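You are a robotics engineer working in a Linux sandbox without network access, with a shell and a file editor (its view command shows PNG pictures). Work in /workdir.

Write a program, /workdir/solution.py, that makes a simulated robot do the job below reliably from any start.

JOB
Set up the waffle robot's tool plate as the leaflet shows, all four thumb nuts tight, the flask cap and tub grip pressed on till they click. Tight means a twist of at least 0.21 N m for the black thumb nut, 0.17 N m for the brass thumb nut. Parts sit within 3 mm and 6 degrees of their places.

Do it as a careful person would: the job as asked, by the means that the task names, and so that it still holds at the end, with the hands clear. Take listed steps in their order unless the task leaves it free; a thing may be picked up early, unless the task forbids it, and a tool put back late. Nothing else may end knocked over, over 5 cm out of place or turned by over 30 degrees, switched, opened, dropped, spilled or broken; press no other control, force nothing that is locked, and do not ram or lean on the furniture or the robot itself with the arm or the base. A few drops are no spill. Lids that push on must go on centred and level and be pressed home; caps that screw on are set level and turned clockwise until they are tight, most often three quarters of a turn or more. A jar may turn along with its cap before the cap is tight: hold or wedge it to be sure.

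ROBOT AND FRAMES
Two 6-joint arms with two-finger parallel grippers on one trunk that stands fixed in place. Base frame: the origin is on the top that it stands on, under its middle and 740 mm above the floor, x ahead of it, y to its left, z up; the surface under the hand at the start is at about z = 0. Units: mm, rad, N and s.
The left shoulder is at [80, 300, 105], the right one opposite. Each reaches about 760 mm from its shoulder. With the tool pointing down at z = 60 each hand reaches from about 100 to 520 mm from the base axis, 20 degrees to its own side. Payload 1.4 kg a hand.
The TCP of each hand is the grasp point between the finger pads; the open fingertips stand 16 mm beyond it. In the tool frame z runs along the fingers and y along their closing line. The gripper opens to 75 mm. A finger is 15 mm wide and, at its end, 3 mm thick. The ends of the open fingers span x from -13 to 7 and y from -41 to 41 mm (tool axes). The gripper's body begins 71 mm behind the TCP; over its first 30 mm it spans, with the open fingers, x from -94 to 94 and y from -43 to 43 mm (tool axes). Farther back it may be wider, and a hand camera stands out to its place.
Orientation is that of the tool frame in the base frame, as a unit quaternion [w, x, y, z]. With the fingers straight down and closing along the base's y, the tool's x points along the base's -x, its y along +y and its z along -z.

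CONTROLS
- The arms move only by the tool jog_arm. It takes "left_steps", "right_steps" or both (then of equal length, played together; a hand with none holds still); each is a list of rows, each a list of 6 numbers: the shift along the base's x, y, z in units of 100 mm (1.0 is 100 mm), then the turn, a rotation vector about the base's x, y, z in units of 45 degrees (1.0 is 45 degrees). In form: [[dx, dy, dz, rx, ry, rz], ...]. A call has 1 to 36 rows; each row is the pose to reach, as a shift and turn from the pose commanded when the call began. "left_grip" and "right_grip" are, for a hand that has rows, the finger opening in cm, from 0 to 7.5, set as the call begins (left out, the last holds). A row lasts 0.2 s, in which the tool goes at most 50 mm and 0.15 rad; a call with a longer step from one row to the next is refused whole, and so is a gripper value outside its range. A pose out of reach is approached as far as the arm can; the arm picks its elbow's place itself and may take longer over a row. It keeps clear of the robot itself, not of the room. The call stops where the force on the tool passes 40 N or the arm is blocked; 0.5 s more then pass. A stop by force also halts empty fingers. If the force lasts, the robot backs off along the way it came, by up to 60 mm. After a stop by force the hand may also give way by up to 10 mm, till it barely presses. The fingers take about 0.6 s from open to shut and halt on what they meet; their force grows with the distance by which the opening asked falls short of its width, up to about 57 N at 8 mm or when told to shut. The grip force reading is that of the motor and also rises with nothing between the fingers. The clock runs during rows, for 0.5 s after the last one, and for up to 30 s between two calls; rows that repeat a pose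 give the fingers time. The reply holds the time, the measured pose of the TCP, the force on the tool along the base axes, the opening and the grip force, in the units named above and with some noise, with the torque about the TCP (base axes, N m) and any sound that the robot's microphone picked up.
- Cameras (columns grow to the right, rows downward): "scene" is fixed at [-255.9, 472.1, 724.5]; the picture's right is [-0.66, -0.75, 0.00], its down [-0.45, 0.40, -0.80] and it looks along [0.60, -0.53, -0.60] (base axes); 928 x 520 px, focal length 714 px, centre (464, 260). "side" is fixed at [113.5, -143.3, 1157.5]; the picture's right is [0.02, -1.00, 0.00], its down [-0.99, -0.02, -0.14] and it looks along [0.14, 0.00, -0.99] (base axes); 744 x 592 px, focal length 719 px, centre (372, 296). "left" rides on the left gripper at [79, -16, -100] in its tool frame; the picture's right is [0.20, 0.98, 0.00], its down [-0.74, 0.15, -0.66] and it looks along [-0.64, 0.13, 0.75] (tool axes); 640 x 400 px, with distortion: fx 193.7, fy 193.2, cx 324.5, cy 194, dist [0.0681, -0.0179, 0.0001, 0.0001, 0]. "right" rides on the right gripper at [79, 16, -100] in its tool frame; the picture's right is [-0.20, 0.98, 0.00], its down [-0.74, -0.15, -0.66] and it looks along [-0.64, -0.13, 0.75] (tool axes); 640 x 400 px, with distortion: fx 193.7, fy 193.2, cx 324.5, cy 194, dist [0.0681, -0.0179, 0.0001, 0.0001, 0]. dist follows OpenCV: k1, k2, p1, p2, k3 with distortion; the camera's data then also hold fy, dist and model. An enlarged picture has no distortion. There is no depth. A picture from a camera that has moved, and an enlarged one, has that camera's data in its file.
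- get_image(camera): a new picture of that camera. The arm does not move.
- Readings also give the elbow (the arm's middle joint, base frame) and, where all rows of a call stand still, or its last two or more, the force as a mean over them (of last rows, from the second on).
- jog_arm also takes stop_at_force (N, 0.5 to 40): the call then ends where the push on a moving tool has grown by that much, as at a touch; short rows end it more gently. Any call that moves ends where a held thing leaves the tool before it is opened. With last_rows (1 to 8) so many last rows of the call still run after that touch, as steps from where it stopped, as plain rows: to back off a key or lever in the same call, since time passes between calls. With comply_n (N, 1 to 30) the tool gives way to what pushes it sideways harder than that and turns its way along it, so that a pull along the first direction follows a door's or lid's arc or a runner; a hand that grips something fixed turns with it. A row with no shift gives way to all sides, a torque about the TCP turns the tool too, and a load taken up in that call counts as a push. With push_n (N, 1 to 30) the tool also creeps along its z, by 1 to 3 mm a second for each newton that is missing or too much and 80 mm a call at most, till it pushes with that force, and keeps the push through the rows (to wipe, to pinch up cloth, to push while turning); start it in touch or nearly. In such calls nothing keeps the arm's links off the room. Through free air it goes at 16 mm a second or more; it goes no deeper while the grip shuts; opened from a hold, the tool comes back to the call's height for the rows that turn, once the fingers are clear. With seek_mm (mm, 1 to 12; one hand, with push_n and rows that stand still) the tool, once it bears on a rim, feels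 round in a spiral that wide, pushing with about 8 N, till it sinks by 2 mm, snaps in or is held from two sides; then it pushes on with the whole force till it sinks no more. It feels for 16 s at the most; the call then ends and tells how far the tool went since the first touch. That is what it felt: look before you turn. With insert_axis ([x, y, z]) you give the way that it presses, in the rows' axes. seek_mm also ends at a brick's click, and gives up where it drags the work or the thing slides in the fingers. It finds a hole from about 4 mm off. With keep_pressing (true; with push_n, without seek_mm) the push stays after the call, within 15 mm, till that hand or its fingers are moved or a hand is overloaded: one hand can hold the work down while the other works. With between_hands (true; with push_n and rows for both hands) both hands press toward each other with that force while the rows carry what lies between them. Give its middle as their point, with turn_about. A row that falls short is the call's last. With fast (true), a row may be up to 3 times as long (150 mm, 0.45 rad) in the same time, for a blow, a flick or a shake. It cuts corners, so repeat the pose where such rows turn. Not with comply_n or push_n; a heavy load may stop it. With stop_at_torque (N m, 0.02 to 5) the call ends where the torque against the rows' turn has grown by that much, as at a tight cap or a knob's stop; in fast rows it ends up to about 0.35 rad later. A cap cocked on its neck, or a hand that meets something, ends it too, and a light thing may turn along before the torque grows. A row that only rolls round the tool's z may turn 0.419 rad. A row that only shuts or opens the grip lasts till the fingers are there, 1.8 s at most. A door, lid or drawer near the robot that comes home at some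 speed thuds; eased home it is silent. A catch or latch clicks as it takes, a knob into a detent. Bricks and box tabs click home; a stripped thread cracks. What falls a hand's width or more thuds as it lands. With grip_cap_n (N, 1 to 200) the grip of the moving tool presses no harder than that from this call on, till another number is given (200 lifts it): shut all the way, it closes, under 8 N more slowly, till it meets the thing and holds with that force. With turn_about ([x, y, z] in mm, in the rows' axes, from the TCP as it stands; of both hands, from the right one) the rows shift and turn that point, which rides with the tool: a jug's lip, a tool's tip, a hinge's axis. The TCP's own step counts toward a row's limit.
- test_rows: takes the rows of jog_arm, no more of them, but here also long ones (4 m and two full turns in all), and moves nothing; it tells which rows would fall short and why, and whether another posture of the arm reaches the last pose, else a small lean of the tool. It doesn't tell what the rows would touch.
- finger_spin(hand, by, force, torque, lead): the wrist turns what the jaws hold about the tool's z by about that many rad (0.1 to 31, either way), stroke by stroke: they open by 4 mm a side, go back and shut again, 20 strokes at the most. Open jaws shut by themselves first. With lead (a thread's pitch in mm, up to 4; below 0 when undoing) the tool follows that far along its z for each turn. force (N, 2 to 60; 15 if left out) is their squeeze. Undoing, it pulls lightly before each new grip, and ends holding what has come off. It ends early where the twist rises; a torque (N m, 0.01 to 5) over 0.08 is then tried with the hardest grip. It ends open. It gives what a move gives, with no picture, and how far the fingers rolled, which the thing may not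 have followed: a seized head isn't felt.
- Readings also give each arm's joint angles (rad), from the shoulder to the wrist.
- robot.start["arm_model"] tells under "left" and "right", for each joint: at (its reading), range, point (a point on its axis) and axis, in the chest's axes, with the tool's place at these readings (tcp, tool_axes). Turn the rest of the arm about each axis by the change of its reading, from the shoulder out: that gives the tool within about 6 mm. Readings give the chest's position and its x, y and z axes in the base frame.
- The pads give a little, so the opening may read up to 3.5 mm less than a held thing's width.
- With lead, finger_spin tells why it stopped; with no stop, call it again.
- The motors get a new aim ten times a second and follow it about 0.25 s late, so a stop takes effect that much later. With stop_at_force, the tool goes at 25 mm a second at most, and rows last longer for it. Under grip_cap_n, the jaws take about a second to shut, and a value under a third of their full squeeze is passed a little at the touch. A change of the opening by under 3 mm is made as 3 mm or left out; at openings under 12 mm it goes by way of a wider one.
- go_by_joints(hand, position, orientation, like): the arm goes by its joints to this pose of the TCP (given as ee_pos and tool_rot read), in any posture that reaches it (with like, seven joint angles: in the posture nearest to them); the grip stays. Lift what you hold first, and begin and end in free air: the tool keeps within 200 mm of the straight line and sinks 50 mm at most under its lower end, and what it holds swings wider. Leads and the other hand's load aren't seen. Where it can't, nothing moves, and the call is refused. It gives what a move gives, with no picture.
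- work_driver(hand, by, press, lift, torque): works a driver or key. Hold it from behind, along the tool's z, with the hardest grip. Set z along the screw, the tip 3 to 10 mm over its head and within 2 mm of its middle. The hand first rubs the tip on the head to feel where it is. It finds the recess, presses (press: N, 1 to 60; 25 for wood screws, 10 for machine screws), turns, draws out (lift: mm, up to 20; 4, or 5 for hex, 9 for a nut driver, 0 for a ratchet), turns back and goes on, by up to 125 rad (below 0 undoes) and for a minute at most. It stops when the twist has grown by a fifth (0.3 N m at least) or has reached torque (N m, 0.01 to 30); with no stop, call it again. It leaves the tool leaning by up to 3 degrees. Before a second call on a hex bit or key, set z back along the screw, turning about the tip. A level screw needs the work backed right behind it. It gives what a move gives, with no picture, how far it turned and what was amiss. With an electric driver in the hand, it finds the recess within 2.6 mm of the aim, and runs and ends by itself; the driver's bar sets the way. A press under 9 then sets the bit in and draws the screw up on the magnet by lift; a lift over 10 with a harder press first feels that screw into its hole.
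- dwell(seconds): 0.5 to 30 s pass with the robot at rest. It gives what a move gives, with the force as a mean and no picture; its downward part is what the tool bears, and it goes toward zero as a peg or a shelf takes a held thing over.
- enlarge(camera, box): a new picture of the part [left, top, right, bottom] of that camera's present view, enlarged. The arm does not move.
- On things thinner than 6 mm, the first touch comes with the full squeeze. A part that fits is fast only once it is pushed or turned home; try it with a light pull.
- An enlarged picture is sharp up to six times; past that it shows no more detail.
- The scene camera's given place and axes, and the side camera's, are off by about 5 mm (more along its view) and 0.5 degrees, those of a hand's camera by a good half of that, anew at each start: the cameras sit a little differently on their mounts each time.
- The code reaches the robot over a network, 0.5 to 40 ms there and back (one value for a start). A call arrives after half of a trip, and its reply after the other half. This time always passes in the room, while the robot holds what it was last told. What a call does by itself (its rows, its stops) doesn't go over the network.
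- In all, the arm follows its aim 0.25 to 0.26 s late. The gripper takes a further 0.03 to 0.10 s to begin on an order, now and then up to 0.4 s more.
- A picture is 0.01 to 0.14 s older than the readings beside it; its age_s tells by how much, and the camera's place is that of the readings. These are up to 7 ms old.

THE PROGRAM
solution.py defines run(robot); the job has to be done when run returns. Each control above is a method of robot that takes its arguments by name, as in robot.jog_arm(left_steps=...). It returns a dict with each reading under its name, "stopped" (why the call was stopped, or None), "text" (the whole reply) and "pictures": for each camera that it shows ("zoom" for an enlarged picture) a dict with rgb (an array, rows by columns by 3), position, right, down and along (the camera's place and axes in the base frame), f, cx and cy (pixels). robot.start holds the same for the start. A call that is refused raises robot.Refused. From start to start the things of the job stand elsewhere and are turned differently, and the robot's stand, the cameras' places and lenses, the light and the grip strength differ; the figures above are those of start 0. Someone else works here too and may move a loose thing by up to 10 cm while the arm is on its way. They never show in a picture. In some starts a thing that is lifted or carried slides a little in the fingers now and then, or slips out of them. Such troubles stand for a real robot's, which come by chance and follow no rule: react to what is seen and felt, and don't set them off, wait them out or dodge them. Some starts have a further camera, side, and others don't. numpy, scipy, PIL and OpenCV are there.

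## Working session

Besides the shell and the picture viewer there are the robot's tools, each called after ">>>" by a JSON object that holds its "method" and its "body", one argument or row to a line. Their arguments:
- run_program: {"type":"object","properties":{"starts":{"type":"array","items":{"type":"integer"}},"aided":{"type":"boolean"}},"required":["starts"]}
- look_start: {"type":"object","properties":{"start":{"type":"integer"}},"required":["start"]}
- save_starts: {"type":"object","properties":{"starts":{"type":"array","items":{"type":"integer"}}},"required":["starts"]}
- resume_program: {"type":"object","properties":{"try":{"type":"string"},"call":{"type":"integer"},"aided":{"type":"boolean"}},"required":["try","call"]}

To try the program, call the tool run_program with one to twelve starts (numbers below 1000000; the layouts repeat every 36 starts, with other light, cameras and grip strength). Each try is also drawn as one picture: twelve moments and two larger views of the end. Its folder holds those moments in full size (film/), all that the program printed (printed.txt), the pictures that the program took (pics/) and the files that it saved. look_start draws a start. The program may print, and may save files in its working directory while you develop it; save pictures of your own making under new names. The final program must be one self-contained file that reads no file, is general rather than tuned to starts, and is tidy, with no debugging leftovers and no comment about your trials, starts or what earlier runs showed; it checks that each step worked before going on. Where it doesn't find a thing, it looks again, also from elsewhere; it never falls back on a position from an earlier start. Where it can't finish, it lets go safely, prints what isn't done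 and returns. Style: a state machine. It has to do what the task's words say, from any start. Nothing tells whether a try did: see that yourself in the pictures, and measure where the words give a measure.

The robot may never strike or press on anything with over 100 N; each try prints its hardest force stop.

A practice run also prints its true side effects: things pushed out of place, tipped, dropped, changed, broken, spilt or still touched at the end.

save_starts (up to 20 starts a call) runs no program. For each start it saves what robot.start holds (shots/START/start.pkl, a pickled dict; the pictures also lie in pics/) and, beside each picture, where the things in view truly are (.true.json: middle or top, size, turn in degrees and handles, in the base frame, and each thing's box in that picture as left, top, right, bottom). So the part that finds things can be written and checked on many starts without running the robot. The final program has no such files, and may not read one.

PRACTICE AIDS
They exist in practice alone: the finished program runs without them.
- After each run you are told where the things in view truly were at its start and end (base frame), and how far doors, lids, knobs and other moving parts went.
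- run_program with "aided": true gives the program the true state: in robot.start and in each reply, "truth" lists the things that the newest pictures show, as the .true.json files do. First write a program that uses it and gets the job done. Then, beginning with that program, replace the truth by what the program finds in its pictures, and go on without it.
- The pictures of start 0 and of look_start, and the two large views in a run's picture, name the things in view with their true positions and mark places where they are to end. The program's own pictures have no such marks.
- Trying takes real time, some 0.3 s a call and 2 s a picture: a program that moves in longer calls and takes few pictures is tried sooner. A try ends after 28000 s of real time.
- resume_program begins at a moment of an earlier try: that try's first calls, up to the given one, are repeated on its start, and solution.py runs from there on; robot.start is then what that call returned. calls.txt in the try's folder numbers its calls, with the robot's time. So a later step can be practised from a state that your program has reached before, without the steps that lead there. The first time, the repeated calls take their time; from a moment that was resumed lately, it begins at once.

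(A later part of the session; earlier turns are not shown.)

```bash
cd /workdir && grep -n "def fork_body_shape" -A45 src/c_shapes.py; tmp/lg.sh 043_start44 200 | sed -n '/^595 /,/^606 /p' | cut -c1-190
```

```text
214:def fork_body_shape():
215-    shape = Shape()
216-    shape.block(0, 0, 60, 44, 0, 10, 2, rings=('foot',))
217-    shape.block(0, 0, 25, 44, 10, 16, 0.3, rings=('top',), corners=())
218-    for i in (1, -1):
219-        shape.block(27.75 * i, 0, 4.5, 44, 10, 16, 0.3, rings=('top',), corners=((i, 1), (i, -1)))
220-        for j in (1, -1):
221-            shape.block(19 * i, 20.25 * j, 15, 3.5, 10, 13, 0.1, rings=('top',), corners=(),
222-                        keep=lambda x, y: abs(abs(x) - 19) < 6.5)
223-    shape.pin(0, 0, 6, 16, 45, 1)
224-    return shape
225-
226-
227-def skewer_shape():
228-    shape = Shape()
229-    shape.block(0, 0, 12, 36, 0, 12)
230-    shape.wire(grid([0], np.arange(19.5, 92, 3), [6]), Y, 1.5)
231-    shape.solid(0, 62, 2.4, 88, 4.8, 7.2)
232-    return shape
233-
234-
235-def clamp_shape():
236-    shape = Shape()
237-    shape.block(0, 0, 60, 36, 0, 16, 2.5, rings=('top',))
238-    shape.ring(0, 0, 60, 36, 2.5, 0, 'foot', keep=lambda x, y: abs(abs(x) - 19) > 7)
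239-    shape.disc(0, 0, 6.8, 16, 'rim')
240-    shape.disc(0, 0, 6.8, 0, 'mouth')
241-    for x in (19, -19):
242-        shape.ring(x, 0, 13, 36, 0.1, 0, 'mouth', keep=lambda x, y: abs(y) < 17.5)
243-    return shape
244-
245-
246-def nut_shape(diameter, collar, bore):
247-    shape = Shape()
248-    shape.rod(0, 0, diameter, 5, 16)
249-    shape.rod(0, 0, collar, 0, 5, rings=('foot',))
250-    shape.disc(0, 0, bore, 16, 'rim')
251-    shape.disc(0, 0, bore, 0, 'mouth')
252-    return shape
253-
254-
255-def cap_shape():
256-    shape = Shape()
257-    shape.rod(0, 0, 29, 0, 17.5)
258-    shape.disc(0, 0, 22, 0, 'mouth')
259-    return shape
595 r 2 [-0.2 -0.0 9.0]  -> [164.2 63.1 40.0] F [-1 -1 -2] M [0.05 -0.01 0.03] gap 10.8 53.9   t918  at [-1.1 0.4 -2.0] 
596 view 143 right skewer 0.96 
596 held err [-133.6 198.9 -21.6][3.2 -0.7 155.4] slide [-3.0 -0.0 1.4][0.2 -2.2 -1.8] 
596 CARRY  
597 r 23 [66.5 -76.2 269.5]  -> [232.2 -13.2 311.9] F [-2 -4 -6] M [0.03 -0.08 -0.02] gap 10.8 54.1   t924 
598 r 23 [70.1 -125.2 -240.8]  -> [301.6 -139.3 73.0] F [0 -0 1] M [-0.03 0.01 0.04] gap 10.8 54.5   t929  at [-0.7 -0.2 1.8] 
599 view 144 right holder 0.99 body 0.93 cradle 0.98 dock 0.96 skewer 0.98 plate 0.91 skewer 0.84 
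599 held err [0.9 -0.3 20.4][0.5 -0.4 -0.4] slide [-3.0 -0.1 1.3][0.0 -2.2 -1.2] 
599 ALIGN  
600 r 2 [-0.7 -0.1 -12.4]  -> [300.6 -139.0 60.8] F [-0 -0 1] M [0.00 0.08 0.02] gap 10.8 54.3   t931  at [-0.1 -0.4 0.0] 
601 view 145 right holder 0.99 body 0.95 cradle 0.98 dock 0.97 skewer 0.99 plate 0.91 skewer 0.87 
601 held err [0.1 -0.5 8.6][0.2 -0.0 -0.7] slide [-3.0 -0.2 1.2][0.0 -2.2 -0.9] 
601 INSERT [0.1 -0.5 8.6][0.2 -0.0 -0.7] 
602 r 4 [-0.3 0.4 -10.7]  -> [299.4 -137.7 51.8] F [6 1 12] M [-0.12 0.15 0.01] gap 10.8 53.8   t933  at [-1.0 0.6 1.7] 
602 RELEASE [-1.2 0.6 -0.3][-0.2 0.1 -0.0] 
603 r 1 [0.0 0.0 0.0] {'right_grip': 1.7} -> [299.1 -139.0 52.7] F [-1 0 0] M [-0.05 0.03 0.03] gap 16.8 0.0   t935 
604 r 4 [-1.2 -1.7 32.2]  -> [300.2 -139.1 79.7] F [2 2 -2] M [0.02 -0.02 -0.01] gap 16.8 0.1   t936  at [1.0 0.5 -1.0] 
605 view 146 right body 0.91 holder 0.99 dock 0.96 cradle 0.96 skewer 0.98 plate 0.92 brass 0.85 skewer 0.94 
605 CHECK [-0.6 0.2 0.6] 1.2 
605 CHOOSE fork clamp try 0 missing [] 
607 APPROACH clamp right w60 tilt 0 skew 0 at [140 -60 -0] -> final 
608 r 12 [-160.7 88.7 49.5]  -> [137.4 -50.9 131.0] F [1 1 2] M [-0.03 0.06 0.05] gap 16.8 0.0   t940  at [-0.8 1.4 0.2] 
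609 r 1 [0.0 0.0 0.0] {'right_grip': 7.4} -> [138.3 -51.2 130.8] F [0 0 0] M [-0.03 0.00 0.01] gap 74.4 0.1   t942 
610 view 147 right clamp 0.94 
611 r 6 [-1.5 0.4 -74.0]  -> [137.6 -50.2 58.1] F [-0 -0 2] M [-0.04 -0.01 0.02] gap 74.4 0.0   t944  at [0.6 0.1 0.7] 
612 view 148 right clamp 0.99 
613 r 2 [-0.5 0.3 -20.5]  -> [137.3 -49.8 37.0] F [0 -0 2] M [-0.05 -0.01 0.01] gap 74.4 0.1   t945  at [0.1 -0.2 -0.4] 
614 view 149 right clamp 0.99 
614 GRASP  
615 r 1 [0.3 -0.1 -6.0]  -> [137.8 -49.6 30.9] F [-1 1 2] M [-0.04 0.05 -0.02] gap 74.4 0.0   t946  at [1.0 -0.2 -0.4] 
616 r 1 [-0.7 -0.2 0.9]  -> [137.4 -49.9 30.7] F [1 3 1] M [0.02 0.03 0.01] gap 74.4 0.0   t946  at [0.6 -0.5 -0.6] 
617 r 1 [-0.2 0.6 -4.5]  -> [135.9 -50.3 26.4] F [-0 -3 0] M [0.04 0.03 0.03] gap 74.4 0.0   t947  at [-0.8 -1.0 -0.9] 
618 r 1 [0.0 0.0 0.0] {'grip_cap_n': 200.0, 'right_grip': 0.0} -> [136.3 -49.8 26.3] F [1 0 4] M [-0.01 0.01 0.01] gap 59.5 54.1   t949 
619 r 2 [-0.2 -1.2 8.4]  -> [136.2 -50.6 32.8] F [1 0 -3] M [0.02 0.01 0.01] gap 59.5 54.1   t950  at [-0.2 -0.5 -1.5] 
620 view 150 right clamp 0.99 
620 held err [-162.5 62.8 -29.0][-0.2 -0.2 -18.6] slide [0.9 -0.1 -0.7][0.1 0.1 0.3] 
620 CARRY  
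621 r 14 [167.8 -68.4 59.1]  -> [216.1 -67.0 81.7] F [-1 -0 -0] M [-0.01 -0.01 -0.03] gap 0.0 42.0 stopped in row 7 (right hand): the held thing left the tool; the commanded pose is  at [-87
621 !! Slipped 
621 LOSE_LOAD  
622 r 1 [0.0 0.0 0.0] {'right_grip': 7.5} -> [216.0 -66.9 81.7] F [0 1 -0] M [-0.03 -0.01 0.02] gap 74.9 0.1   t953 
623 r 4 [-0.5 -2.1 30.2]  -> [215.8 -68.6 110.7] F [-0 -1 -3] M [0.04 -0.08 -0.02] gap 74.9 0.0   t955  at [-0.5 -0.8 -1.0] 
623 SEARCH  
624 r 21 [-19.4 -468.4 192.1]  -> [197.9 -539.0 301.7] F [-2 2 -5] M [-0.03 -0.05 0.02] gap 74.9 0.1   t960  at [0.4 -0.8 -2.2] 
626 l 34 [27.0 -593.7 -109.3]  -> [222.9 -56.3 195.6] F [1 -6 3] M [0.03 0.05 0.04] gap 40.8 0.0   t968  at [0.6 -1.3 -3.4] 
631 view 151 left holder 0.94 dock 0.87 plate 0.89 body 0.88 cradle 0.97 skewer 0.85 skewer 0.93 nut 0.90 nut 0.90 nut 0.82 brass 0.94 cap 0.98 
631 hunt clamp 19 poses -> [175.8 -63.6 -6.2][5 10 75] 0.71 26 False 9s 
633 l 35 [-48.2 38.9 -28.5]  -> [174.7 -18.2 168.7] F [-2 6 -3] M [-0.02 -0.01 0.07] gap 40.8 0.1   t985  at [-0.4 -1.9 -0.8] 
638 view 152 left plate 0.88 dock 0.63 nut 0.78 holder 0.86 nut 0.96 body 0.81 skewer 0.99 
638 hunt clamp 36 poses -> [179.9 -62.3 -0.5][-0 1 74] 0.93 129 True 10s 
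638 CHOOSE fork clamp try 1 missing [] 
639 l 24 [20.5 555.0 136.5]  -> [195.0 534.5 302.9] F [2 1 3] M [0.01 0.08 -0.01] gap 40.8 0.1   t1001  at [-2.5 -3.7 -1.0] 
641 APPROACH clamp right w60 tilt 0 skew 0 at [180 -62 -0] -> final 
642 r 23 [-17.2 483.0 -172.7]  -> [180.4 -54.0 130.9] F [1 1 2] M [0.00 0.03 0.02] gap 74.9 0.0   t1007  at [1.1 1.4 1.6] 
643 r 1 [0.0 0.0 0.0] {'right_grip': 7.4} -> [180.4 -54.0 130.8] F [1 1 1] M [-0.01 0.07 0.04] gap 74.9 0.1   t1007 
644 view 153 right cap 0.97 plate 0.95 dock 0.65 clamp 0.97 
645 r 6 [-2.4 1.1 -75.1]  -> [176.3 -53.8 57.9] F [0 1 1] M [-0.01 0.04 0.01] gap 74.9 0.1   t1009  at [-0.9 -1.2 2.0] 
646 view 154 right clamp 0.99 
647 r 2 [0.8 1.7 -21.5]  -> [177.1 -53.5 35.4] F [-1 -1 1] M [-0.06 0.02 -0.01] gap 74.9 0.0   t1011  at [-0.6 -1.3 -0.5] 
648 view 155 right clamp 0.99 
648 GRASP  
649 r 1 [0.5 1.0 -5.5]  -> [177.1 -52.6 30.1] F [-0 0 1] M [-0.09 0.00 0.00] gap 74.9 0.1   t1012  at [-0.7 -0.6 0.1] 
650 r 1 [1.1 1.0 0.6]  -> [178.3 -51.4 29.3] F [-3 -2 -0] M [-0.01 -0.02 -0.04] gap 74.9 0.1   t1012  at [0.6 0.6 -0.7] 
651 r 1 [-0.7 -0.8 0.5]  -> [178.5 -50.9 29.8] F [2 3 1] M [-0.03 -0.02 -0.02] gap 74.9 0.1   t1013  at [0.8 1.1 -0.2] 
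652 r 1 [-0.1 -0.6 -5.0]  -> [177.8 -51.5 26.6] F [-1 1 3] M [-0.06 0.02 -0.03] gap 74.9 0.1   t1014  at [0.2 0.4 0.6] 
653 r 1 [0.0 0.0 0.0] {'grip_cap_n': 200.0, 'right_grip': 0.0} -> [177.8 -51.6 26.3] F [-3 -2 1] M [0.02 -0.02 -0.03] gap 59.3 54.5   t1015 
654 r 2 [0.3 -0.4 9.8]  -> [178.8 -51.5 32.6] F [-0 0 -3] M [0.07 -0.01 -0.02] gap 59.3 53.6   t1016  at [0.9 0.4 -1.7] 
655 view 156 right plate 0.93 clamp 0.99 
655 held err [-120.7 62.6 -29.0][-0.3 -0.1 -15.8] slide [-0.6 -0.2 0.3][0.3 0.0 0.4] 
655 CARRY  
656 r 13 [124.6 -67.5 60.2]  -> [303.5 -118.5 96.3] F [-0 -0 1] M [-0.06 0.03 -0.05] gap 59.3 54.3   t1020  at [0.9 0.7 1.3] 
657 view 157 right dock 0.97 holder 1.00 body 0.84 skewer 0.98 skewer 0.96 plate 0.98 brass 0.81 clamp 0.97 
657 held err [1.0 1.2 38.8][-0.6 -0.2 0.0] slide [-0.5 -0.1 0.3][0.4 0.0 0.5] 
657 ALIGN  
658 r 2 [-1.4 -0.6 -10.3]  -> [301.3 -120.5 84.4] F [2 2 1] M [-0.08 -0.01 0.00] gap 59.3 53.9   t1022  at [-1.1 -0.8 -0.5] 
659 view 158 right dock 0.94 body 0.91 holder 1.00 skewer 0.96 skewer 0.99 plate 0.98 clamp 0.99 
659 held err [-1.4 -0.6 27.0][0.1 0.3 -0.1] slide [-0.5 -0.1 0.2][0.4 0.0 0.5] 
660 r 1 [1.4 0.3 0.2]  -> [302.7 -120.1 84.3] F [-2 0 -1] M [0.00 -0.02 -0.05] gap 59.3 54.2   t1023  at [0.2 -0.2 -0.8] 
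661 view 159 right dock 0.95 body 0.93 holder 1.00 skewer 0.98 skewer 0.97 plate 0.98 clamp 0.98 
661 held err [0.0 -0.4 26.4][0.2 0.0 0.2] slide [-0.5 -0.1 0.2][0.4 0.0 0.5] 
661 INSERT [0.0 -0.4 26.4][0.2 0.0 0.2] 
662 r 2 [-0.5 0.2 -7.3]  -> [302.1 -119.6 78.5] F [-1 0 1] M [-0.02 0.00 0.01] gap 59.3 53.9   t1024  at [-0.5 0.1 0.4] 
663 r 3 [0.0 0.1 -6.0]  -> [302.4 -119.0 72.8] F [-2 -0 -0] M [0.01 -0.01 0.01] gap 59.3 53.5   t1025  at [-0.1 0.5 0.7] 
664 r 3 [0.1 0.0 -6.0]  -> [303.0 -119.4 67.0] F [1 2 1] M [-0.01 0.04 -0.01] gap 59.3 53.8   t1026  at [0.5 -0.1 0.9] 
665 r 3 [-0.2 0.4 -6.0]  -> [303.3 -119.1 59.7] F [3 2 3] M [-0.10 0.08 0.04] gap 59.3 54.0   t1028  at [0.8 0.0 -0.4] 
666 r 2 [-0.0 0.1 -4.5]  -> [302.1 -119.6 58.5] F [4 2 11] M [-0.34 0.19 0.01] gap 59.3 53.6   t1028  at [-0.4 -0.6 2.9] 
666 RELEASE [-0.4 -0.5 0.9][0.2 0.1 0.1] 
667 r 1 [0.0 0.0 0.0] {'right_grip': 6.5} -> [302.8 -119.5 56.0] F [1 1 2] M [-0.01 0.02 -0.06] gap 65.3 0.1   t1029 
668 r 4 [0.1 -2.0 30.2]  -> [304.0 -120.7 83.2] F [1 -1 -3] M [0.02 -0.04 0.03] gap 65.3 0.0   t1031  at [1.1 -0.6 -0.8] 
669 view 160 right dock 0.96 body 0.97 holder 1.00 skewer 0.99 skewer 0.96 clamp 0.89 
669 CHECK [-0.3 -0.2 0.5] 3.4 
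669 CHOOSE brass nut try 0 missing [] 
671 APPROACH brass right w24 tilt 0 skew 0 at [435 -181 0] -> final 
672 r 11 [136.3 -60.0 38.0]  -> [438.3 -179.9 123.1] F [4 0 1] M [0.03 0.03 0.06] gap 65.3 0.0   t1035  at [-0.1 0.7 0.7] 
673 r 1 [0.0 0.0 0.0] {'right_grip': 3.8} -> [438.2 -179.8 123.2] F [5 1 1] M [0.05 0.06 0.00] gap 38.2 0.0   t1035 
674 view 161 right pull 0.76 cradle 0.87 plate 1.00 brass 0.94 
675 r 6 [-0.7 0.6 -72.8]  -> [436.0 -178.1 50.7] F [4 1 1] M [0.04 0.02 0.03] gap 38.2 0.0   t1038  at [-2.0 1.7 -0.9] 
676 view 162 right brass 0.95 
677 r 2 [1.4 -0.5 -19.6]  -> [438.0 -179.3 32.3] F [4 1 1] M [0.03 0.08 -0.06] gap 38.2 0.1   t1039  at [0.4 -0.9 1.1] 
678 view 163 right brass 0.88 
678 GRASP  
679 r 1 [-1.0 -0.2 -7.2]  -> [436.6 -178.6 25.5] F [1 -0 2] M [0.01 0.06 -0.06] gap 38.2 0.0   t1040  at [-0.4 1.1 0.8] 
680 r 1 [0.4 -0.5 0.0]  -> [437.4 -180.2 25.2] F [-6 -1 0] M [0.00 0.00 -0.04] gap 38.2 0.1   t1040  at [0.3 -0.6 0.5] 
681 r 1 [-0.4 0.8 -4.6]  -> [437.4 -179.7 21.0] F [0 -0 2] M [0.03 0.06 -0.03] gap 38.2 0.0   t1041  at [0.3 -0.2 0.3] 
682 r 1 [0.0 0.0 0.0] {'grip_cap_n': 200.0, 'right_grip': 0.0} -> [437.3 -180.1 20.7] F [-5 -0 -0] M [-0.02 0.00 -0.01] gap 22.8 53.9   t1042 
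683 r 2 [-0.2 -0.9 10.2]  -> [438.9 -180.3 28.7] F [3 1 0] M [0.00 -0.03 -0.04] gap 22.8 54.7   t1043  at [1.6 -0.1 -0.0] 
684 view 164 right brass 0.88 
684 held err [135.0 -58.0 -43.5][0.5 0.1 30.4] slide [-0.3 0.0 -0.3][0.1 0.3 0.0] 
684 CARRY  
685 r 13 [-132.5 60.8 65.7]  -> [305.3 -119.1 94.4] F [2 1 1] M [-0.05 0.01 -0.01] gap 22.8 53.9   t1047  at [0.5 0.7 -2.0] 
686 view 165 right holder 0.99 clamp 0.95 dock 1.00 skewer 0.65 body 1.00 skewer 0.99 brass 0.86 
686 held err [1.2 0.3 19.9][-0.4 0.2 0.2] slide [-0.4 0.0 -0.3][0.1 0.5 0.0] 
686 ALIGN  
687 r 2 [-1.3 -0.3 -7.1]  -> [304.7 -120.3 86.9] F [4 2 1] M [-0.04 -0.02 -0.04] gap 22.8 54.3   t1048  at [0.8 -0.7 0.7] 
688 view 166 right holder 0.98 dock 0.99 clamp 0.95 skewer 0.91 body 0.99 brass 0.91 
688 held err [0.1 -0.3 12.2][-0.2 0.1 -0.0] slide [-0.4 0.1 -0.3][0.1 0.5 0.0] 
688 INSERT [0.1 -0.3 12.2][-0.2 0.1 -0.0] 
689 r 3 [0.1 0.3 -9.3]  -> [303.3 -119.3 80.2] F [-0 -1 4] M [0.02 0.03 0.04] gap 22.8 54.1   t1050  at [-1.4 0.5 1.8] 
689 RELEASE [-1.4 0.6 5.3][0.3 0.2 0.1] 
690 r 1 [0.0 0.0 0.0] {'right_grip': 2.9} -> [303.7 -120.3 78.7] F [-3 -1 -0] M [0.02 0.01 -0.04] gap 28.8 0.1   t1051 
691 r 4 [-1.7 -1.9 30.0]  -> [304.0 -122.3 105.5] F [-0 2 -2] M [-0.02 -0.04 -0.03] gap 28.8 0.1   t1052  at [0.2 -1.4 -1.2] 
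692 view 167 right clamp 0.90 dock 1.00 body 0.97 skewer 0.98 holder 1.00 brass 0.92 
692 CHOOSE brass nut try 1 missing [] 
692 REACH_NUT [-0.2 0.1 5.6] 0.6 
693 r 33 [-0.8 1.9 -2.4]  -> [301.5 -120.7 107.6] F [0 -1 2] M [-0.02 0.03 -0.04] gap 28.8 0.1   t1060  at [-0.8 -0.8 1.4] 
694 r 1 [0.0 0.0 0.0] {'right_grip': 3.6} -> [301.6 -120.7 107.3] F [-1 -1 2] M [-0.03 0.03 0.00] gap 35.8 0.1   t1060 
695 view 168 right dock 0.87 clamp 0.94 brass 0.92 body 0.57 
696 r 4 [0.5 0.9 -25.9]  -> [301.2 -119.9 80.6] F [0 0 1] M [0.02 0.03 0.00] gap 35.8 0.1   t1062  at [-0.4 -1.0 -0.9] 
696 RUN_DOWN [0.1 -0.4 5.0] 0.4 
697 r 12 [2.8 -0.4 0.8] {'grip_cap_n': 26, 'stop_at_torque': 0.1, 'fast': True, 'right_grip': 0.0} -> [304.3 -119.8 79.6] F [-4 -1 0] M [0.06 -0.04 0.06] gap 23.0 25.1   t1066  at [0.3 -0.1 
698 r 12 [-2.1 1.1 0.0] {'fast': True, 'right_grip': 3.6} -> [303.1 -119.9 80.8] F [-1 -0 -3] M [0.00 -0.04 -0.02] gap 36.0 0.1   t1069  at [1.1 -0.5 0.1] 
699 view 169 right clamp 0.93 dock 0.91 body 0.66 brass 0.96 
699 RUN_DOWN [0.1 -0.8 4.7] 0.5 
700 r 12 [1.8 -0.9 -0.7] {'grip_cap_n': 26, 'stop_at_torque': 0.1, 'fast': True, 'right_grip': 0.0} -> [304.0 -119.9 80.5] F [4 2 0] M [-0.11 -0.06 0.05] gap 22.8 25.0   t1074  at [-0.7 0.3 
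701 r 12 [-2.7 1.5 0.4] {'fast': True, 'right_grip': 3.6} -> [301.7 -119.3 79.9] F [2 3 2] M [-0.02 -0.01 -0.06] gap 36.0 0.1   t1077  at [-0.5 -0.1 -0.6] 
702 view 170 right clamp 0.92 dock 0.89 body 0.63 brass 0.94 
702 RUN_DOWN [0.5 -1.2 4.4] 0.6 
703 r 12 [2.2 -1.4 -0.5] {'grip_cap_n': 26, 'stop_at_torque': 0.1, 'fast': True, 'right_grip': 0.0} -> [304.1 -120.7 80.3] F [5 1 1] M [-0.03 0.01 0.05] gap 22.6 25.1   t1082  at [0.6 -0.5 0
704 r 12 [-2.7 1.3 0.5] {'fast': True, 'right_grip': 3.6} -> [300.8 -118.6 80.2] F [4 3 1] M [0.02 0.03 0.00] gap 35.5 0.1   t1085  at [-0.4 0.9 0.3] 
705 view 171 right clamp 0.92 dock 0.89 body 0.72 brass 0.95 
705 RUN_DOWN [0.9 -1.2 3.8] 0.6 
706 r 12 [2.5 -2.1 -1.0] {'grip_cap_n': 26, 'stop_at_torque': 0.1, 'fast': True, 'right_grip': 0.0} -> [304.0 -120.5 80.4] F [4 2 2] M [0.00 -0.11 0.09] gap 22.6 25.1   t1091  at [0.9 -0.4 1
707 r 12 [-2.4 1.3 0.2] {'fast': True, 'right_grip': 3.6} -> [301.2 -118.9 79.4] F [2 4 0] M [0.00 0.03 -0.06] gap 35.5 0.2   t1094  at [0.3 0.5 -0.0] 
708 view 172 right clamp 0.92 dock 0.91 body 0.70 brass 0.96 
708 RUN_DOWN [1.2 -1.3 3.0] 0.6 
709 r 12 [2.3 -1.7 -1.2] {'grip_cap_n': 26, 'stop_at_torque': 0.1, 'fast': True, 'right_grip': 0.0} -> [303.8 -120.1 79.3] F [3 1 4] M [-0.06 0.13 0.08] gap 22.8 24.9   t1099  at [0.6 0.2 0.
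710 r 12 [-2.5 1.4 0.4] {'fast': True, 'right_grip': 3.6} -> [300.8 -119.7 78.7] F [1 3 1] M [-0.04 -0.02 -0.04] gap 35.8 0.0   t1102  at [-0.2 -0.4 0.0] 
711 view 173 right clamp 0.92 dock 0.92 body 0.74 brass 0.93 
711 RUN_DOWN [1.4 -1.4 2.3] 0.6 
712 r 12 [2.4 -0.5 -0.9] {'grip_cap_n': 26, 'stop_at_torque': 0.1, 'fast': True, 'right_grip': 0.0} -> [304.1 -120.9 79.0] F [4 1 4] M [-0.12 0.00 0.13] gap 23.0 25.3   t1107  at [1.0 -1.3 1
< truncated lines 197-450 >
...131.0] F [-1 0 -1] M [-0.06 -0.04 0.00] gap 27.8 53.4   t1359  at [0.6 -0.4 -0.3] 
913 gated tub 0.79 30/30 
913 view 225 right tub 0.44 cradle 0.87 holder 0.99 pull 0.93 flask 0.93 plate 0.95 cap 0.98 
913 held err [0.3 -0.1 13.7][0.0 0.1 -0.1] slide [-0.3 -0.0 0.8][-0.6 -0.0 0.0] 
913 INSERT [0.3 -0.1 13.7][0.0 0.1 -0.1] 
914 r 3 [1.1 0.3 -7.2]  -> [305.9 -213.0 125.0] F [4 0 1] M [0.01 0.04 -0.01] gap 27.8 54.1   t1361  at [-1.3 0.6 0.4] 
915 r 3 [0.0 -0.1 -6.2]  -> [306.2 -212.9 118.4] F [-1 -1 1] M [0.03 0.05 0.05] gap 27.8 54.4   t1362  at [-1.0 0.6 -0.3] 
915 PRESS [-1.0 0.6 1.2][0.0 0.1 0.1] 
916 r 2 [0.0 0.0 -4.1]  -> [307.0 -212.8 116.3] F [4 -0 7] M [-0.17 -0.05 0.05] gap 27.8 54.1  heard: snap t1363  at [-0.2 0.6 0.9] 
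917 r 1 [-0.5 0.6 1.3]  -> [307.4 -213.1 116.4] F [1 0 5] M [-0.07 -0.04 -0.02] gap 27.8 54.2   t1364  at [0.2 0.3 0.1] 
917 RELEASE [0.2 0.3 -0.8][-0.1 0.1 0.1] 
918 r 1 [0.0 0.0 0.0] {'right_grip': 3.4} -> [307.4 -213.7 116.7] F [0 0 1] M [-0.01 -0.01 0.03] gap 33.6 0.1   t1365 
919 r 4 [-0.2 -0.7 28.8]  -> [308.0 -214.0 143.1] F [-3 1 -2] M [-0.03 -0.04 -0.02] gap 33.6 0.0   t1367  at [0.6 0.0 -1.6] 
920 view 226 right cradle 0.91 holder 1.00 tub 0.89 cap 0.99 
920 CHECK [0.0 -0.1 -0.2] 0.3 
920 CHOOSE oil brush try 0 missing [] 
922 APPROACH brush right w30 tilt 0 skew 0 at [319 -656 0] -> final 
923 r 21 [8.3 -454.4 -37.7]  -> [314.1 -667.6 104.7] F [4 -6 2] M [0.03 0.07 0.04] gap 33.6 0.1   t1373  at [-1.1 -0.3 -2.1] 
924 r 1 [0.0 0.0 0.0] {'right_grip': 4.4} -> [314.8 -668.9 107.2] F [-3 6 -2] M [0.00 -0.04 -0.02] gap 43.7 0.2   t1374 
925 r 1 [2.3 0.5 0.2]  -> [316.2 -668.5 104.8] F [4 -8 2] M [0.03 0.06 0.00] gap 43.7 0.1   t1374  at [0.7 -0.8 0.1] 
926 view 227 right brush 0.98 
927 r 2 [-1.9 -0.7 -20.3]  -> [315.1 -667.9 85.4] F [3 -6 2] M [0.03 0.04 0.02] gap 43.7 0.1   t1376  at [0.1 0.5 0.7] 
928 view 228 right brush 0.93 
928 GRASP  
929 r 1 [-0.6 -0.5 -8.2]  -> [315.1 -667.4 77.5] F [0 -0 1] M [0.00 -0.02 -0.01] gap 43.7 0.0   t1377  at [0.6 1.2 -1.1] 
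930 r 1 [0.3 0.1 1.1]  -> [315.2 -668.5 79.4] F [-3 7 -2] M [-0.02 -0.02 0.00] gap 43.7 0.0   t1377  at [0.6 0.1 0.8] 
931 r 1 [-0.6 -0.8 -5.1]  -> [315.0 -669.2 73.8] F [2 -2 2] M [0.06 -0.02 0.03] gap 43.7 0.0   t1378  at [0.4 -0.5 -0.8] 
932 r 1 [0.0 0.0 0.0] {'grip_cap_n': 200.0, 'right_grip': 0.0} -> [314.3 -669.7 73.6] F [-1 1 0] M [0.00 -0.03 0.03] gap 28.6 53.4   t1380 
933 r 2 [-0.6 0.0 8.5]  -> [314.9 -669.9 82.1] F [-2 3 -2] M [-0.02 -0.02 0.00] gap 28.6 54.2   t1380  at [0.5 -0.5 0.5] 
934 view 229 right brush 0.87 
934 held err [-39.5 -278.4 -7.7][-0.2 0.0 -45.2] slide [-0.1 -0.3 -0.9][0.2 -0.2 0.0] 
934 CARRY  
935 r 12 [59.6 193.8 48.7]  -> [374.2 -477.3 130.4] F [4 -4 1] M [0.00 -0.01 0.00] gap 28.6 53.7   t1384 
935 !! DROP brush row 12 of 19 at [373 -468 61] 
936 r 3 [-2.7 40.7 8.8] {'right_grip': 3.7} -> [370.5 -436.1 139.1] F [-3 3 -2] M [-0.08 -0.07 -0.02] gap 36.5 0.1   t1385 
937 r 1 [0.0 0.0 0.0] {'right_grip': 0.0} -> [370.1 -435.6 139.2] F [2 -0 2] M [0.00 0.03 -0.06] gap 0.0 41.6   t1386 
937 !! Slipped 
937 LOSE_LOAD  
938 r 1 [0.0 0.0 0.0] {'right_grip': 7.5} -> [369.9 -435.1 139.6] F [3 -2 2] M [0.05 -0.02 -0.01] gap 74.9 0.1   t1387 
939 r 4 [-1.2 0.9 29.6]  -> [369.5 -433.9 169.0] F [-6 3 -4] M [0.00 -0.03 0.01] gap 74.9 0.0   t1389  at [-0.4 0.8 -0.6] 
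939 SEARCH  
941 r 3 [-8.5 9.8 45.2]  -> [359.3 -423.3 213.4] F [3 -2 2] M [-0.06 0.06 -0.06] gap 74.9 0.0   t1391  at [-1.7 1.0 -0.6] 
946 view 230 right tub 0.82 stand 1.00 plate 0.98 cradle 0.92 pull 0.72 nut 0.94 grip 0.89 holder 0.99 
946 hunt brush 14 poses -> [367.7 -465.7 8.3][74 45 52] 0.83 38 False 14s 
948 r 17 [-66.9 -10.6 -29.8]  -> [294.5 -434.1 184.6] F [0 -1 2] M [0.05 -0.01 0.00] gap 74.9 0.1   t1411  at [1.2 0.6 0.2] 
953 view 231 right tub 0.83 plate 0.91 stand 1.00 cradle 0.97 grip 0.88 
953 hunt brush 29 poses -> [368.0 -465.9 7.6][72 45 52] 0.87 115 True 17s 
953 CHOOSE oil brush try 1 missing [] 
955 APPROACH brush right w30 tilt 8 skew 0 at [368 -466 7] -> [100 87 13] 
956 r 9 [128.5 -65.5 -80.6]  -> [421.8 -500.3 104.5] F [5 -3 2] M [0.03 0.07 0.02] gap 74.9 0.0   t1435  at [-0.1 -1.2 2.1] 
957 r 1 [0.0 0.0 0.0] {'right_grip': 4.4} -> [422.0 -500.5 104.9] F [-3 2 -2] M [0.00 -0.03 0.00] gap 43.9 0.1   t1436 
958 view 232 right stand 1.00 plate 0.99 brush 0.86 
959 r 4 [0.4 1.3 -45.9]  -> [422.2 -500.5 59.0] F [3 -2 2] M [0.06 0.03 0.01] gap 43.9 0.1   t1438  at [-0.1 -1.2 -1.0] 
960 view 233 right brush 0.87 plate 0.94 
961 r 2 [-0.2 1.8 -24.7]  -> [421.9 -498.9 34.9] F [0 -1 3] M [0.02 0.02 0.03] gap 43.9 0.0   t1439  at [0.1 0.1 0.5] 
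962 view 234 right brush 0.90 plate 0.99 
962 GRASP  
963 r 1 [0.6 -0.1 -6.2]  -> [422.2 -498.5 29.8] F [1 -2 1] M [0.03 0.05 0.04] gap 43.9 0.2   t1441  at [-0.3 0.5 1.2] 
964 r 1 [0.0 -0.5 -4.7]  -> [422.5 -498.7 24.4] F [-1 0 4] M [-0.02 0.09 0.03] gap 43.9 0.1   t1441  at [0.0 0.3 -0.2] 
965 r 1 [0.0 0.0 0.0] {'grip_cap_n': 200.0, 'right_grip': 0.0} -> [422.9 -498.0 24.3] F [0 0 2] M [0.03 0.02 -0.01] gap 28.8 54.2   t1442 
966 r 2 [0.0 1.4 10.0]  -> [423.6 -497.3 31.0] F [-1 -1 -3] M [-0.04 -0.04 0.02] gap 28.8 54.2   t1443  at [0.7 0.6 -1.3] 
967 view 235 right stand 1.00 plate 0.99 brush 0.90 
967 held err [267.9 -551.5 1.1][-2.8 -4.8 0.5] slide [0.1 -0.5 -0.6][0.0 0.2 -0.2] 
967 CARRY  
968 r 21 [-5.6 345.6 36.6]  -> [417.4 -149.7 66.0] F [-3 -2 -3] M [0.03 -0.06 0.04] gap 28.8 54.2   t1449 
969 r 20 [-268.2 221.2 -25.4]  -> [149.8 69.8 46.2] F [0 0 1] M [0.00 0.01 0.04] gap 28.8 53.8   t1453  at [0.2 0.2 1.4] 
970 view 236 right brush 0.83 
970 held err [0.2 -0.7 11.7][-0.5 0.2 -0.1] slide [0.1 -0.6 -0.8][0.0 0.2 -0.3] 
970 SET_DOWN  
971 r 1 [-0.4 1.0 -7.7]  -> [148.9 69.2 36.8] F [3 4 0] M [0.00 0.04 0.01] gap 28.8 53.8   t1455  at [-0.5 -1.7 -1.7] 
972 r 2 [0.2 1.3 -3.4]  -> [148.6 71.0 34.2] F [-1 -4 2] M [-0.04 0.01 -0.01] gap 28.8 53.8   t1456  at [-0.7 -0.1 0.3] 
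972 RELEASE [-0.7 -0.2 -0.3][0.1 -0.1 0.1] 
973 r 1 [0.0 0.0 0.0] {'right_grip': 3.5} -> [149.0 71.1 34.2] F [-1 -2 1] M [-0.02 0.02 -0.03] gap 34.8 0.0   t1457 
974 r 4 [0.4 -1.8 30.3]  -> [150.0 70.1 61.1] F [0 1 -2] M [0.01 0.00 0.01] gap 34.8 0.1   t1458  at [0.4 0.1 -1.1] 
975 view 237 right brush 0.77 
975 CHOOSE oil brush try 2 missing [] 
977 APPROACH brush right w30 tilt 48 skew 0 at [100 83 13] -> final 
978 r 19 [-18.0 -47.8 303.4]  -> [132.7 23.5 364.6] F [-4 -2 -5] M [0.04 -0.05 -0.08] gap 34.8 0.0   t1465 
979 r 19 [24.5 36.1 -256.0]  -> [156.2 58.1 109.7] F [1 3 1] M [-0.02 -0.01 0.00] gap 34.8 0.1   t1469  at [-0.1 -0.7 -2.2] 
980 r 1 [0.0 0.0 0.0] {'right_grip': 4.4} -> [156.4 58.5 108.7] F [2 3 1] M [-0.06 -0.02 0.02] gap 43.7 0.0   t1470 
981 view 238 right brush 0.92 
982 r 4 [-2.5 2.8 -43.4]  -> [154.8 62.2 68.0] F [-0 0 2] M [-0.10 -0.01 0.01] gap 43.7 0.0   t1471  at [0.8 1.2 1.8] 
983 view 239 right brush 0.96 
984 r 2 [-1.1 -0.3 -27.2]  -> [154.1 61.5 41.5] F [-3 -1 1] M [-0.06 -0.02 -0.04] gap 43.7 0.1   t1473  at [0.4 -0.3 1.0] 
985 view 240 right brush 0.98 
985 GRASP  
986 r 1 [0.3 0.4 -6.7]  -> [153.9 62.4 33.8] F [2 2 -1] M [-0.10 -0.02 0.03] gap 43.7 0.0   t1474  at [-0.2 0.5 -0.8] 
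987 r 1 [0.3 -0.3 -3.7]  -> [154.1 62.4 30.9] F [-1 -1 1] M [-0.09 -0.05 -0.03] gap 43.7 0.0   t1474  at [0.1 0.4 0.3] 
988 r 1 [0.0 0.0 0.0] {'grip_cap_n': 200.0, 'right_grip': 0.0} -> [153.9 62.6 30.6] F [-2 -1 -1] M [-0.02 -0.03 0.04] gap 28.6 53.7   t1475 
989 r 2 [-0.0 -0.0 10.0]  -> [154.8 61.1 37.4] F [1 2 -3] M [0.04 -0.03 -0.01] gap 28.6 53.9   t1476  at [0.8 -1.2 -1.2] 
990 view 241 right brush 0.99 
990 held err [-257.9 461.2 4.7][-15.2 93.1 -54.9] slide [0.1 0.0 -0.1][-0.0 0.2 -0.0] 
990 CARRY  
991 r 24 [161.6 -212.1 89.7]  -> [314.6 -151.9 129.2] F [1 1 -1] M [0.02 -0.06 0.04] gap 28.3 53.8   t1482 
992 r 24 [40.6 -239.4 12.8]  -> [355.8 -389.7 142.8] F [-0 1 1] M [0.08 0.01 0.04] gap 28.3 54.0   t1488  at [1.4 0.1 0.3] 
993 gated tub 0.76 31/30 
993 view 242 right tub 0.44 cradle 1.00 plate 0.98 brush 0.97 
993 held err [1.0 0.8 59.3][0.6 -0.3 -0.0] slide [0.0 -0.0 -0.0][0.0 0.1 0.0] 
993 ALIGN  
994 r 2 [-1.1 -0.3 -9.5]  -> [354.6 -389.0 132.9] F [2 -2 1] M [0.09 -0.02 0.02] gap 28.3 53.7   t1489  at [-0.0 1.2 -0.4] 
995 gated tub 0.80 36/30 
995 view 243 right tub 0.44 cradle 0.93 plate 0.98 brush 1.00 
995 held err [-0.5 0.0 49.0][0.0 0.1 -0.0] slide [0.0 -0.1 0.0][0.0 0.1 0.0] 
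995 INSERT [-0.5 0.0 49.0][0.0 0.1 -0.0] 
996 r 3 [0.4 0.1 -6.2]  -> [354.6 -390.5 127.8] F [0 1 2] M [0.04 -0.02 0.01] gap 28.3 54.2   t1491  at [-0.3 -1.1 1.1] 
997 r 3 [0.1 0.3 -5.4]  -> [354.4 -389.8 121.4] F [0 -1 1] M [0.07 0.03 0.03] gap 28.3 54.2   t1492  at [-0.5 -0.3 0.7] 
998 r 3 [-0.1 -0.2 -6.0]  -> [354.4 -389.7 116.2] F [-1 0 2] M [0.05 -0.03 0.01] gap 28.3 53.7   t1493  at [-0.4 -0.1 1.5] 
999 r 3 [-0.1 -0.3 -6.0]  -> [353.9 -390.4 109.1] F [0 1 1] M [0.04 0.02 0.01] gap 28.3 53.7   t1494  at [-0.8 -0.7 0.5] 
1000 r 3 [0.1 -0.1 -6.0]  -> [353.7 -390.4 102.4] F [-1 -1 2] M [0.05 -0.01 -0.02] gap 28.3 54.4   t1496  at [-1.0 -0.5 -0.2] 
1001 r 2 [-0.0 -0.1 -6.0]  -> [353.9 -390.3 96.8] F [-0 0 2] M [0.02 0.00 -0.02] gap 28.3 54.8   t1496  at [-0.7 -0.3 0.3] 
1002 r 3 [-0.0 -0.1 -6.0]  -> [353.8 -390.0 92.1] F [-0 0 3] M [0.03 -0.01 0.03] gap 28.3 54.0   t1498  at [-0.7 0.2 1.6] 
1003 r 4 [-0.1 -0.3 -9.1]  -> [353.9 -389.9 82.9] F [-0 -0 2] M [-0.05 0.14 0.02] gap 28.3 53.7   t1499  at [-0.6 0.5 1.5] 
1003 RELEASE [-0.5 -0.1 -0.6][-0.4 -0.1 0.1] 
1004 r 1 [0.0 0.0 0.0] {'right_grip': 3.5} -> [353.8 -389.9 82.8] F [0 -1 2] M [0.03 0.02 0.02] gap 35.5 0.1   t1500 
1005 r 4 [-0.9 1.6 31.1]  -> [354.8 -388.7 111.1] F [-0 -1 -2] M [-0.06 -0.02 0.04] gap 35.5 0.0   t1501  at [0.8 0.6 0.2] 
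1006 view 244 right plate 0.99 cradle 1.00 brush 1.00 
1006 CHECK [-0.0 0.0 -0.3] 0.1 
1006 CHOOSE pull block try 0 missing [] 
1008 APPROACH pull right w51 tilt 9 skew 0 at [450 -243 -0] -> final 
1009 r 24 [97.6 144.7 -48.6]  -> [450.8 -243.6 66.0] F [1 -1 2] M [0.03 0.07 0.00] gap 35.5 0.2   t1508  at [-0.5 0.1 3.1] 
1010 r 1 [0.0 0.0 0.0] {'right_grip': 6.5} -> [450.9 -244.1 66.0] F [-3 -0 1] M [-0.03 0.00 -0.03] gap 65.5 0.0   t1509 
1011 r 1 [1.5 1.0 -5.8]  -> [452.4 -244.3 58.9] F [3 2 2] M [-0.06 0.07 0.01] gap 65.5 0.1   t1509  at [0.2 -0.9 0.3] 
1012 view 245 right pull 0.87 
1013 r 2 [-0.6 0.6 -26.1]  -> [451.2 -242.0 33.2] F [1 -1 2] M [0.03 0.05 0.03] gap 65.5 0.1   t1511  at [-0.9 1.1 -1.0] 
1014 view 246 right pull 0.89 
1014 GRASP  
1015 r 1 [0.3 -0.5 -5.9]  -> [451.3 -242.2 27.3] F [1 1 2] M [0.02 0.06 0.00] gap 65.5 0.0   t1512  at [-0.4 0.1 -0.3] 
1016 r 1 [0.2 0.1 -3.8]  -> [451.5 -242.4 23.5] F [-1 -0 1] M [0.03 0.01 0.01] gap 65.5 0.1   t1512  at [-0.2 -0.1 -0.1] 
1017 r 1 [0.0 0.0 0.0] {'grip_cap_n': 200.0, 'right_grip': 0.0} -> [451.5 -242.6 23.2] F [1 -0 2] M [-0.07 0.07 -0.04] gap 49.4 53.9   t1514 
1018 r 2 [-0.7 -0.5 9.8]  -> [452.1 -243.8 30.3] F [-3 0 -3] M [-0.01 -0.06 -0.03] gap 49.4 53.2   t1515  at [0.6 -1.1 -0.9] 
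1019 view 247 right pull 0.91 
1019 held err [192.5 134.0 -5.0][-0.3 0.0 6.4] slide [-1.0 -0.3 -0.5][0.4 -0.7 0.3] 
1019 CARRY  
1020 r 11 [-92.4 -97.1 101.3]  -> [361.2 -342.3 132.8] F [5 -0 2] M [-0.03 0.06 -0.05] gap 49.4 53.6   t1518 
1020 !! DROP pull row 11 of 20 at [360 -339 109] 
1021 r 3 [-31.7 -19.4 -7.0] {'right_grip': 5.8} -> [326.9 -359.0 127.7] F [5 -0 2] M [-0.04 0.08 -0.04] gap 58.6 0.1   t1520 
1022 r 1 [0.0 0.0 0.0] {'right_grip': 0.0} -> [327.5 -358.9 126.9] F [3 -0 2] M [0.00 0.04 0.00] gap 0.0 41.8   t1521 
1022 !! Slipped 
1022 LOSE_LOAD  
1023 r 1 [0.0 0.0 0.0] {'right_grip': 7.5} -> [328.1 -358.3 127.5] F [-0 0 0] M [-0.04 -0.01 0.00] gap 74.9 0.0   t1522 
1024 r 4 [-0.3 2.3 30.9]  -> [327.1 -356.5 156.7] F [-1 -0 -2] M [-0.01 -0.01 0.01] gap 74.9 0.1   t1523  at [-1.0 1.7 -0.8] 
1024 SEARCH  
1026 r 17 [-51.4 -4.2 97.3]  -> [276.7 -361.6 255.1] F [2 1 1] M [0.02 -0.06 0.00] gap 74.9 0.1   t1528  at [-1.0 -0.2 0.8] 
1031 view 248 right tub 0.77 plate 0.91 holder 0.96 cradle 0.84 grip 0.81 cap 0.94 brush 0.79 stand 1.00 nut 0.96 dock 0.51 skewer 0.80 flask 0.93 body 0.56 
1031 hunt pull 18 poses -> [294.3 -325.9 100.8][-171 0 -1] 0.82 39 False 18s 
1033 r 17 [-45.1 62.8 -38.8]  -> [230.9 -300.0 215.4] F [2 1 3] M [-0.03 0.07 0.02] gap 74.9 0.0   t1552  at [0.6 0.0 -0.9] 
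1038 view 249 right plate 0.86 tub 0.73 holder 0.97 cradle 0.98 dock 0.60 clamp 0.95 grip 0.88 nut 0.91 nut 0.89 cap 0.89 brass 0.92 brush 0.71 body 0.69 nut 0.78 skewer 0.88 skewer 0.81 fla
1038 hunt pull 29 poses -> [300.0 -228.8 40.9][-168 0 -4] 0.75 32 False 20s 
1040 r 16 [85.2 97.1 20.3]  -> [316.0 -202.8 236.0] F [-2 1 -3] M [-0.04 0.05 0.00] gap 74.9 0.1   t1577  at [1.9 -1.0 1.2] 
1045 view 250 right plate 0.77 tub 0.84 holder 0.93 dock 0.88 cradle 0.94 grip 0.83 clamp 0.98 nut 0.81 body 0.78 nut 0.85 cap 0.93 brass 0.98 skewer 0.95 skewer 0.87 brush 0.41 nut 0.91 
1045 hunt pull 42 poses -> [300.0 -228.8 40.9][-168 0 -4] 0.75 32 False 24s 
1046 r 14 [-119.0 -335.4 67.4]  -> [197.8 -537.7 302.5] F [-0 0 -2] M [0.05 -0.06 0.00] gap 74.9 0.1   t1606  at [0.3 0.5 -1.4] 
1048 l 32 [39.7 -706.8 -124.0]  -> [233.8 -171.2 182.7] F [2 -4 3] M [0.04 0.00 -0.02] gap 37.0 0.0   t1613  at [3.7 -3.9 -0.9] 
1053 view 251 left plate 0.85 holder 0.94 tub 0.77 cradle 0.94 clamp 0.86 dock 0.56 nut 0.97 nut 0.95 brass 0.92 cap 0.91 body 0.71 skewer 0.68 skewer 0.84 flask 0.89 grip 0.90 nut 0.64 
1053 hunt pull 52 poses -> None 28s 
1054 l 29 [-39.8 703.9 117.6]  -> [196.0 533.1 298.7] F [0 -0 0] M [0.04 0.02 -0.03] gap 37.0 0.1   t1650  at [-1.5 -5.1 -5.2] 
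1056 r 14 [179.6 169.0 -90.1]  -> [377.4 -369.1 213.4] F [-1 0 1] M [-0.09 0.03 0.03] gap 74.9 0.0   t1654  at [-0.6 1.1 -0.6] 
1061 view 252 right tub 0.74 holder 0.98 plate 0.87 cradle 0.81 dock 0.77 nut 0.91 nut 0.93 cap 0.87 clamp 0.98 grip 0.98 body 0.44 brush 0.71 skewer 0.86 
1061 hunt pull 63 poses -> None 39s 
1063 r 31 [36.5 -94.0 -13.8]  -> [413.0 -462.3 199.9] F [-5 1 -4] M [-0.01 -0.06 0.02] gap 74.9 0.0   t1691  at [-2.0 0.0 0.9] 
1068 view 253 right plate 0.95 cradle 0.93 nut 0.97 stand 0.93 grip 0.82 tub 0.95 
1068 hunt pull 79 poses -> [576.5 -372.2 13.9][26 -22 -87] 0.93 46 False 48s 
1070 r 29 [110.7 98.2 1.8]  -> [524.1 -365.3 202.0] F [-7 3 -4] M [-0.08 -0.02 -0.02] gap 74.9 0.0   t1728  at [2.3 -1.7 1.0] 
1075 view 254 right plate 0.84 cradle 0.68 stand 0.96 grip 0.78 tub 0.68 brush 0.40 
1075 hunt pull 96 poses -> [567.5 -373.6 44.0][124 126 6] 0.73 56 True 38s 
1075 CHOOSE pull block try 1 missing [] 
1075 CLEAR_WAY  
1075 SHOVE  
1075 FINISH cradle [0.3 -0.1 -0.1] 0.1 holder [0.0 -0.2 -0.1] 0.2 dock [0.2 -0.3 -0.1] 0.2 nut [-0.1 -0.1 0.0] 0.2 nut [-0.0 -0.0 0.0] 0.2 nut [-0.1 0.1 0.1] 0.3 body [-0.4 0.5 0.3] 1.1 skew
1076 r 14 [-326.7 -171.9 100.8]  -> [197.1 -535.3 301.8] F [2 -2 4] M [0.07 -0.03 -0.01] gap 74.9 0.1   t1761  at [-0.4 2.9 -2.1] 
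1076 REPORT 
```

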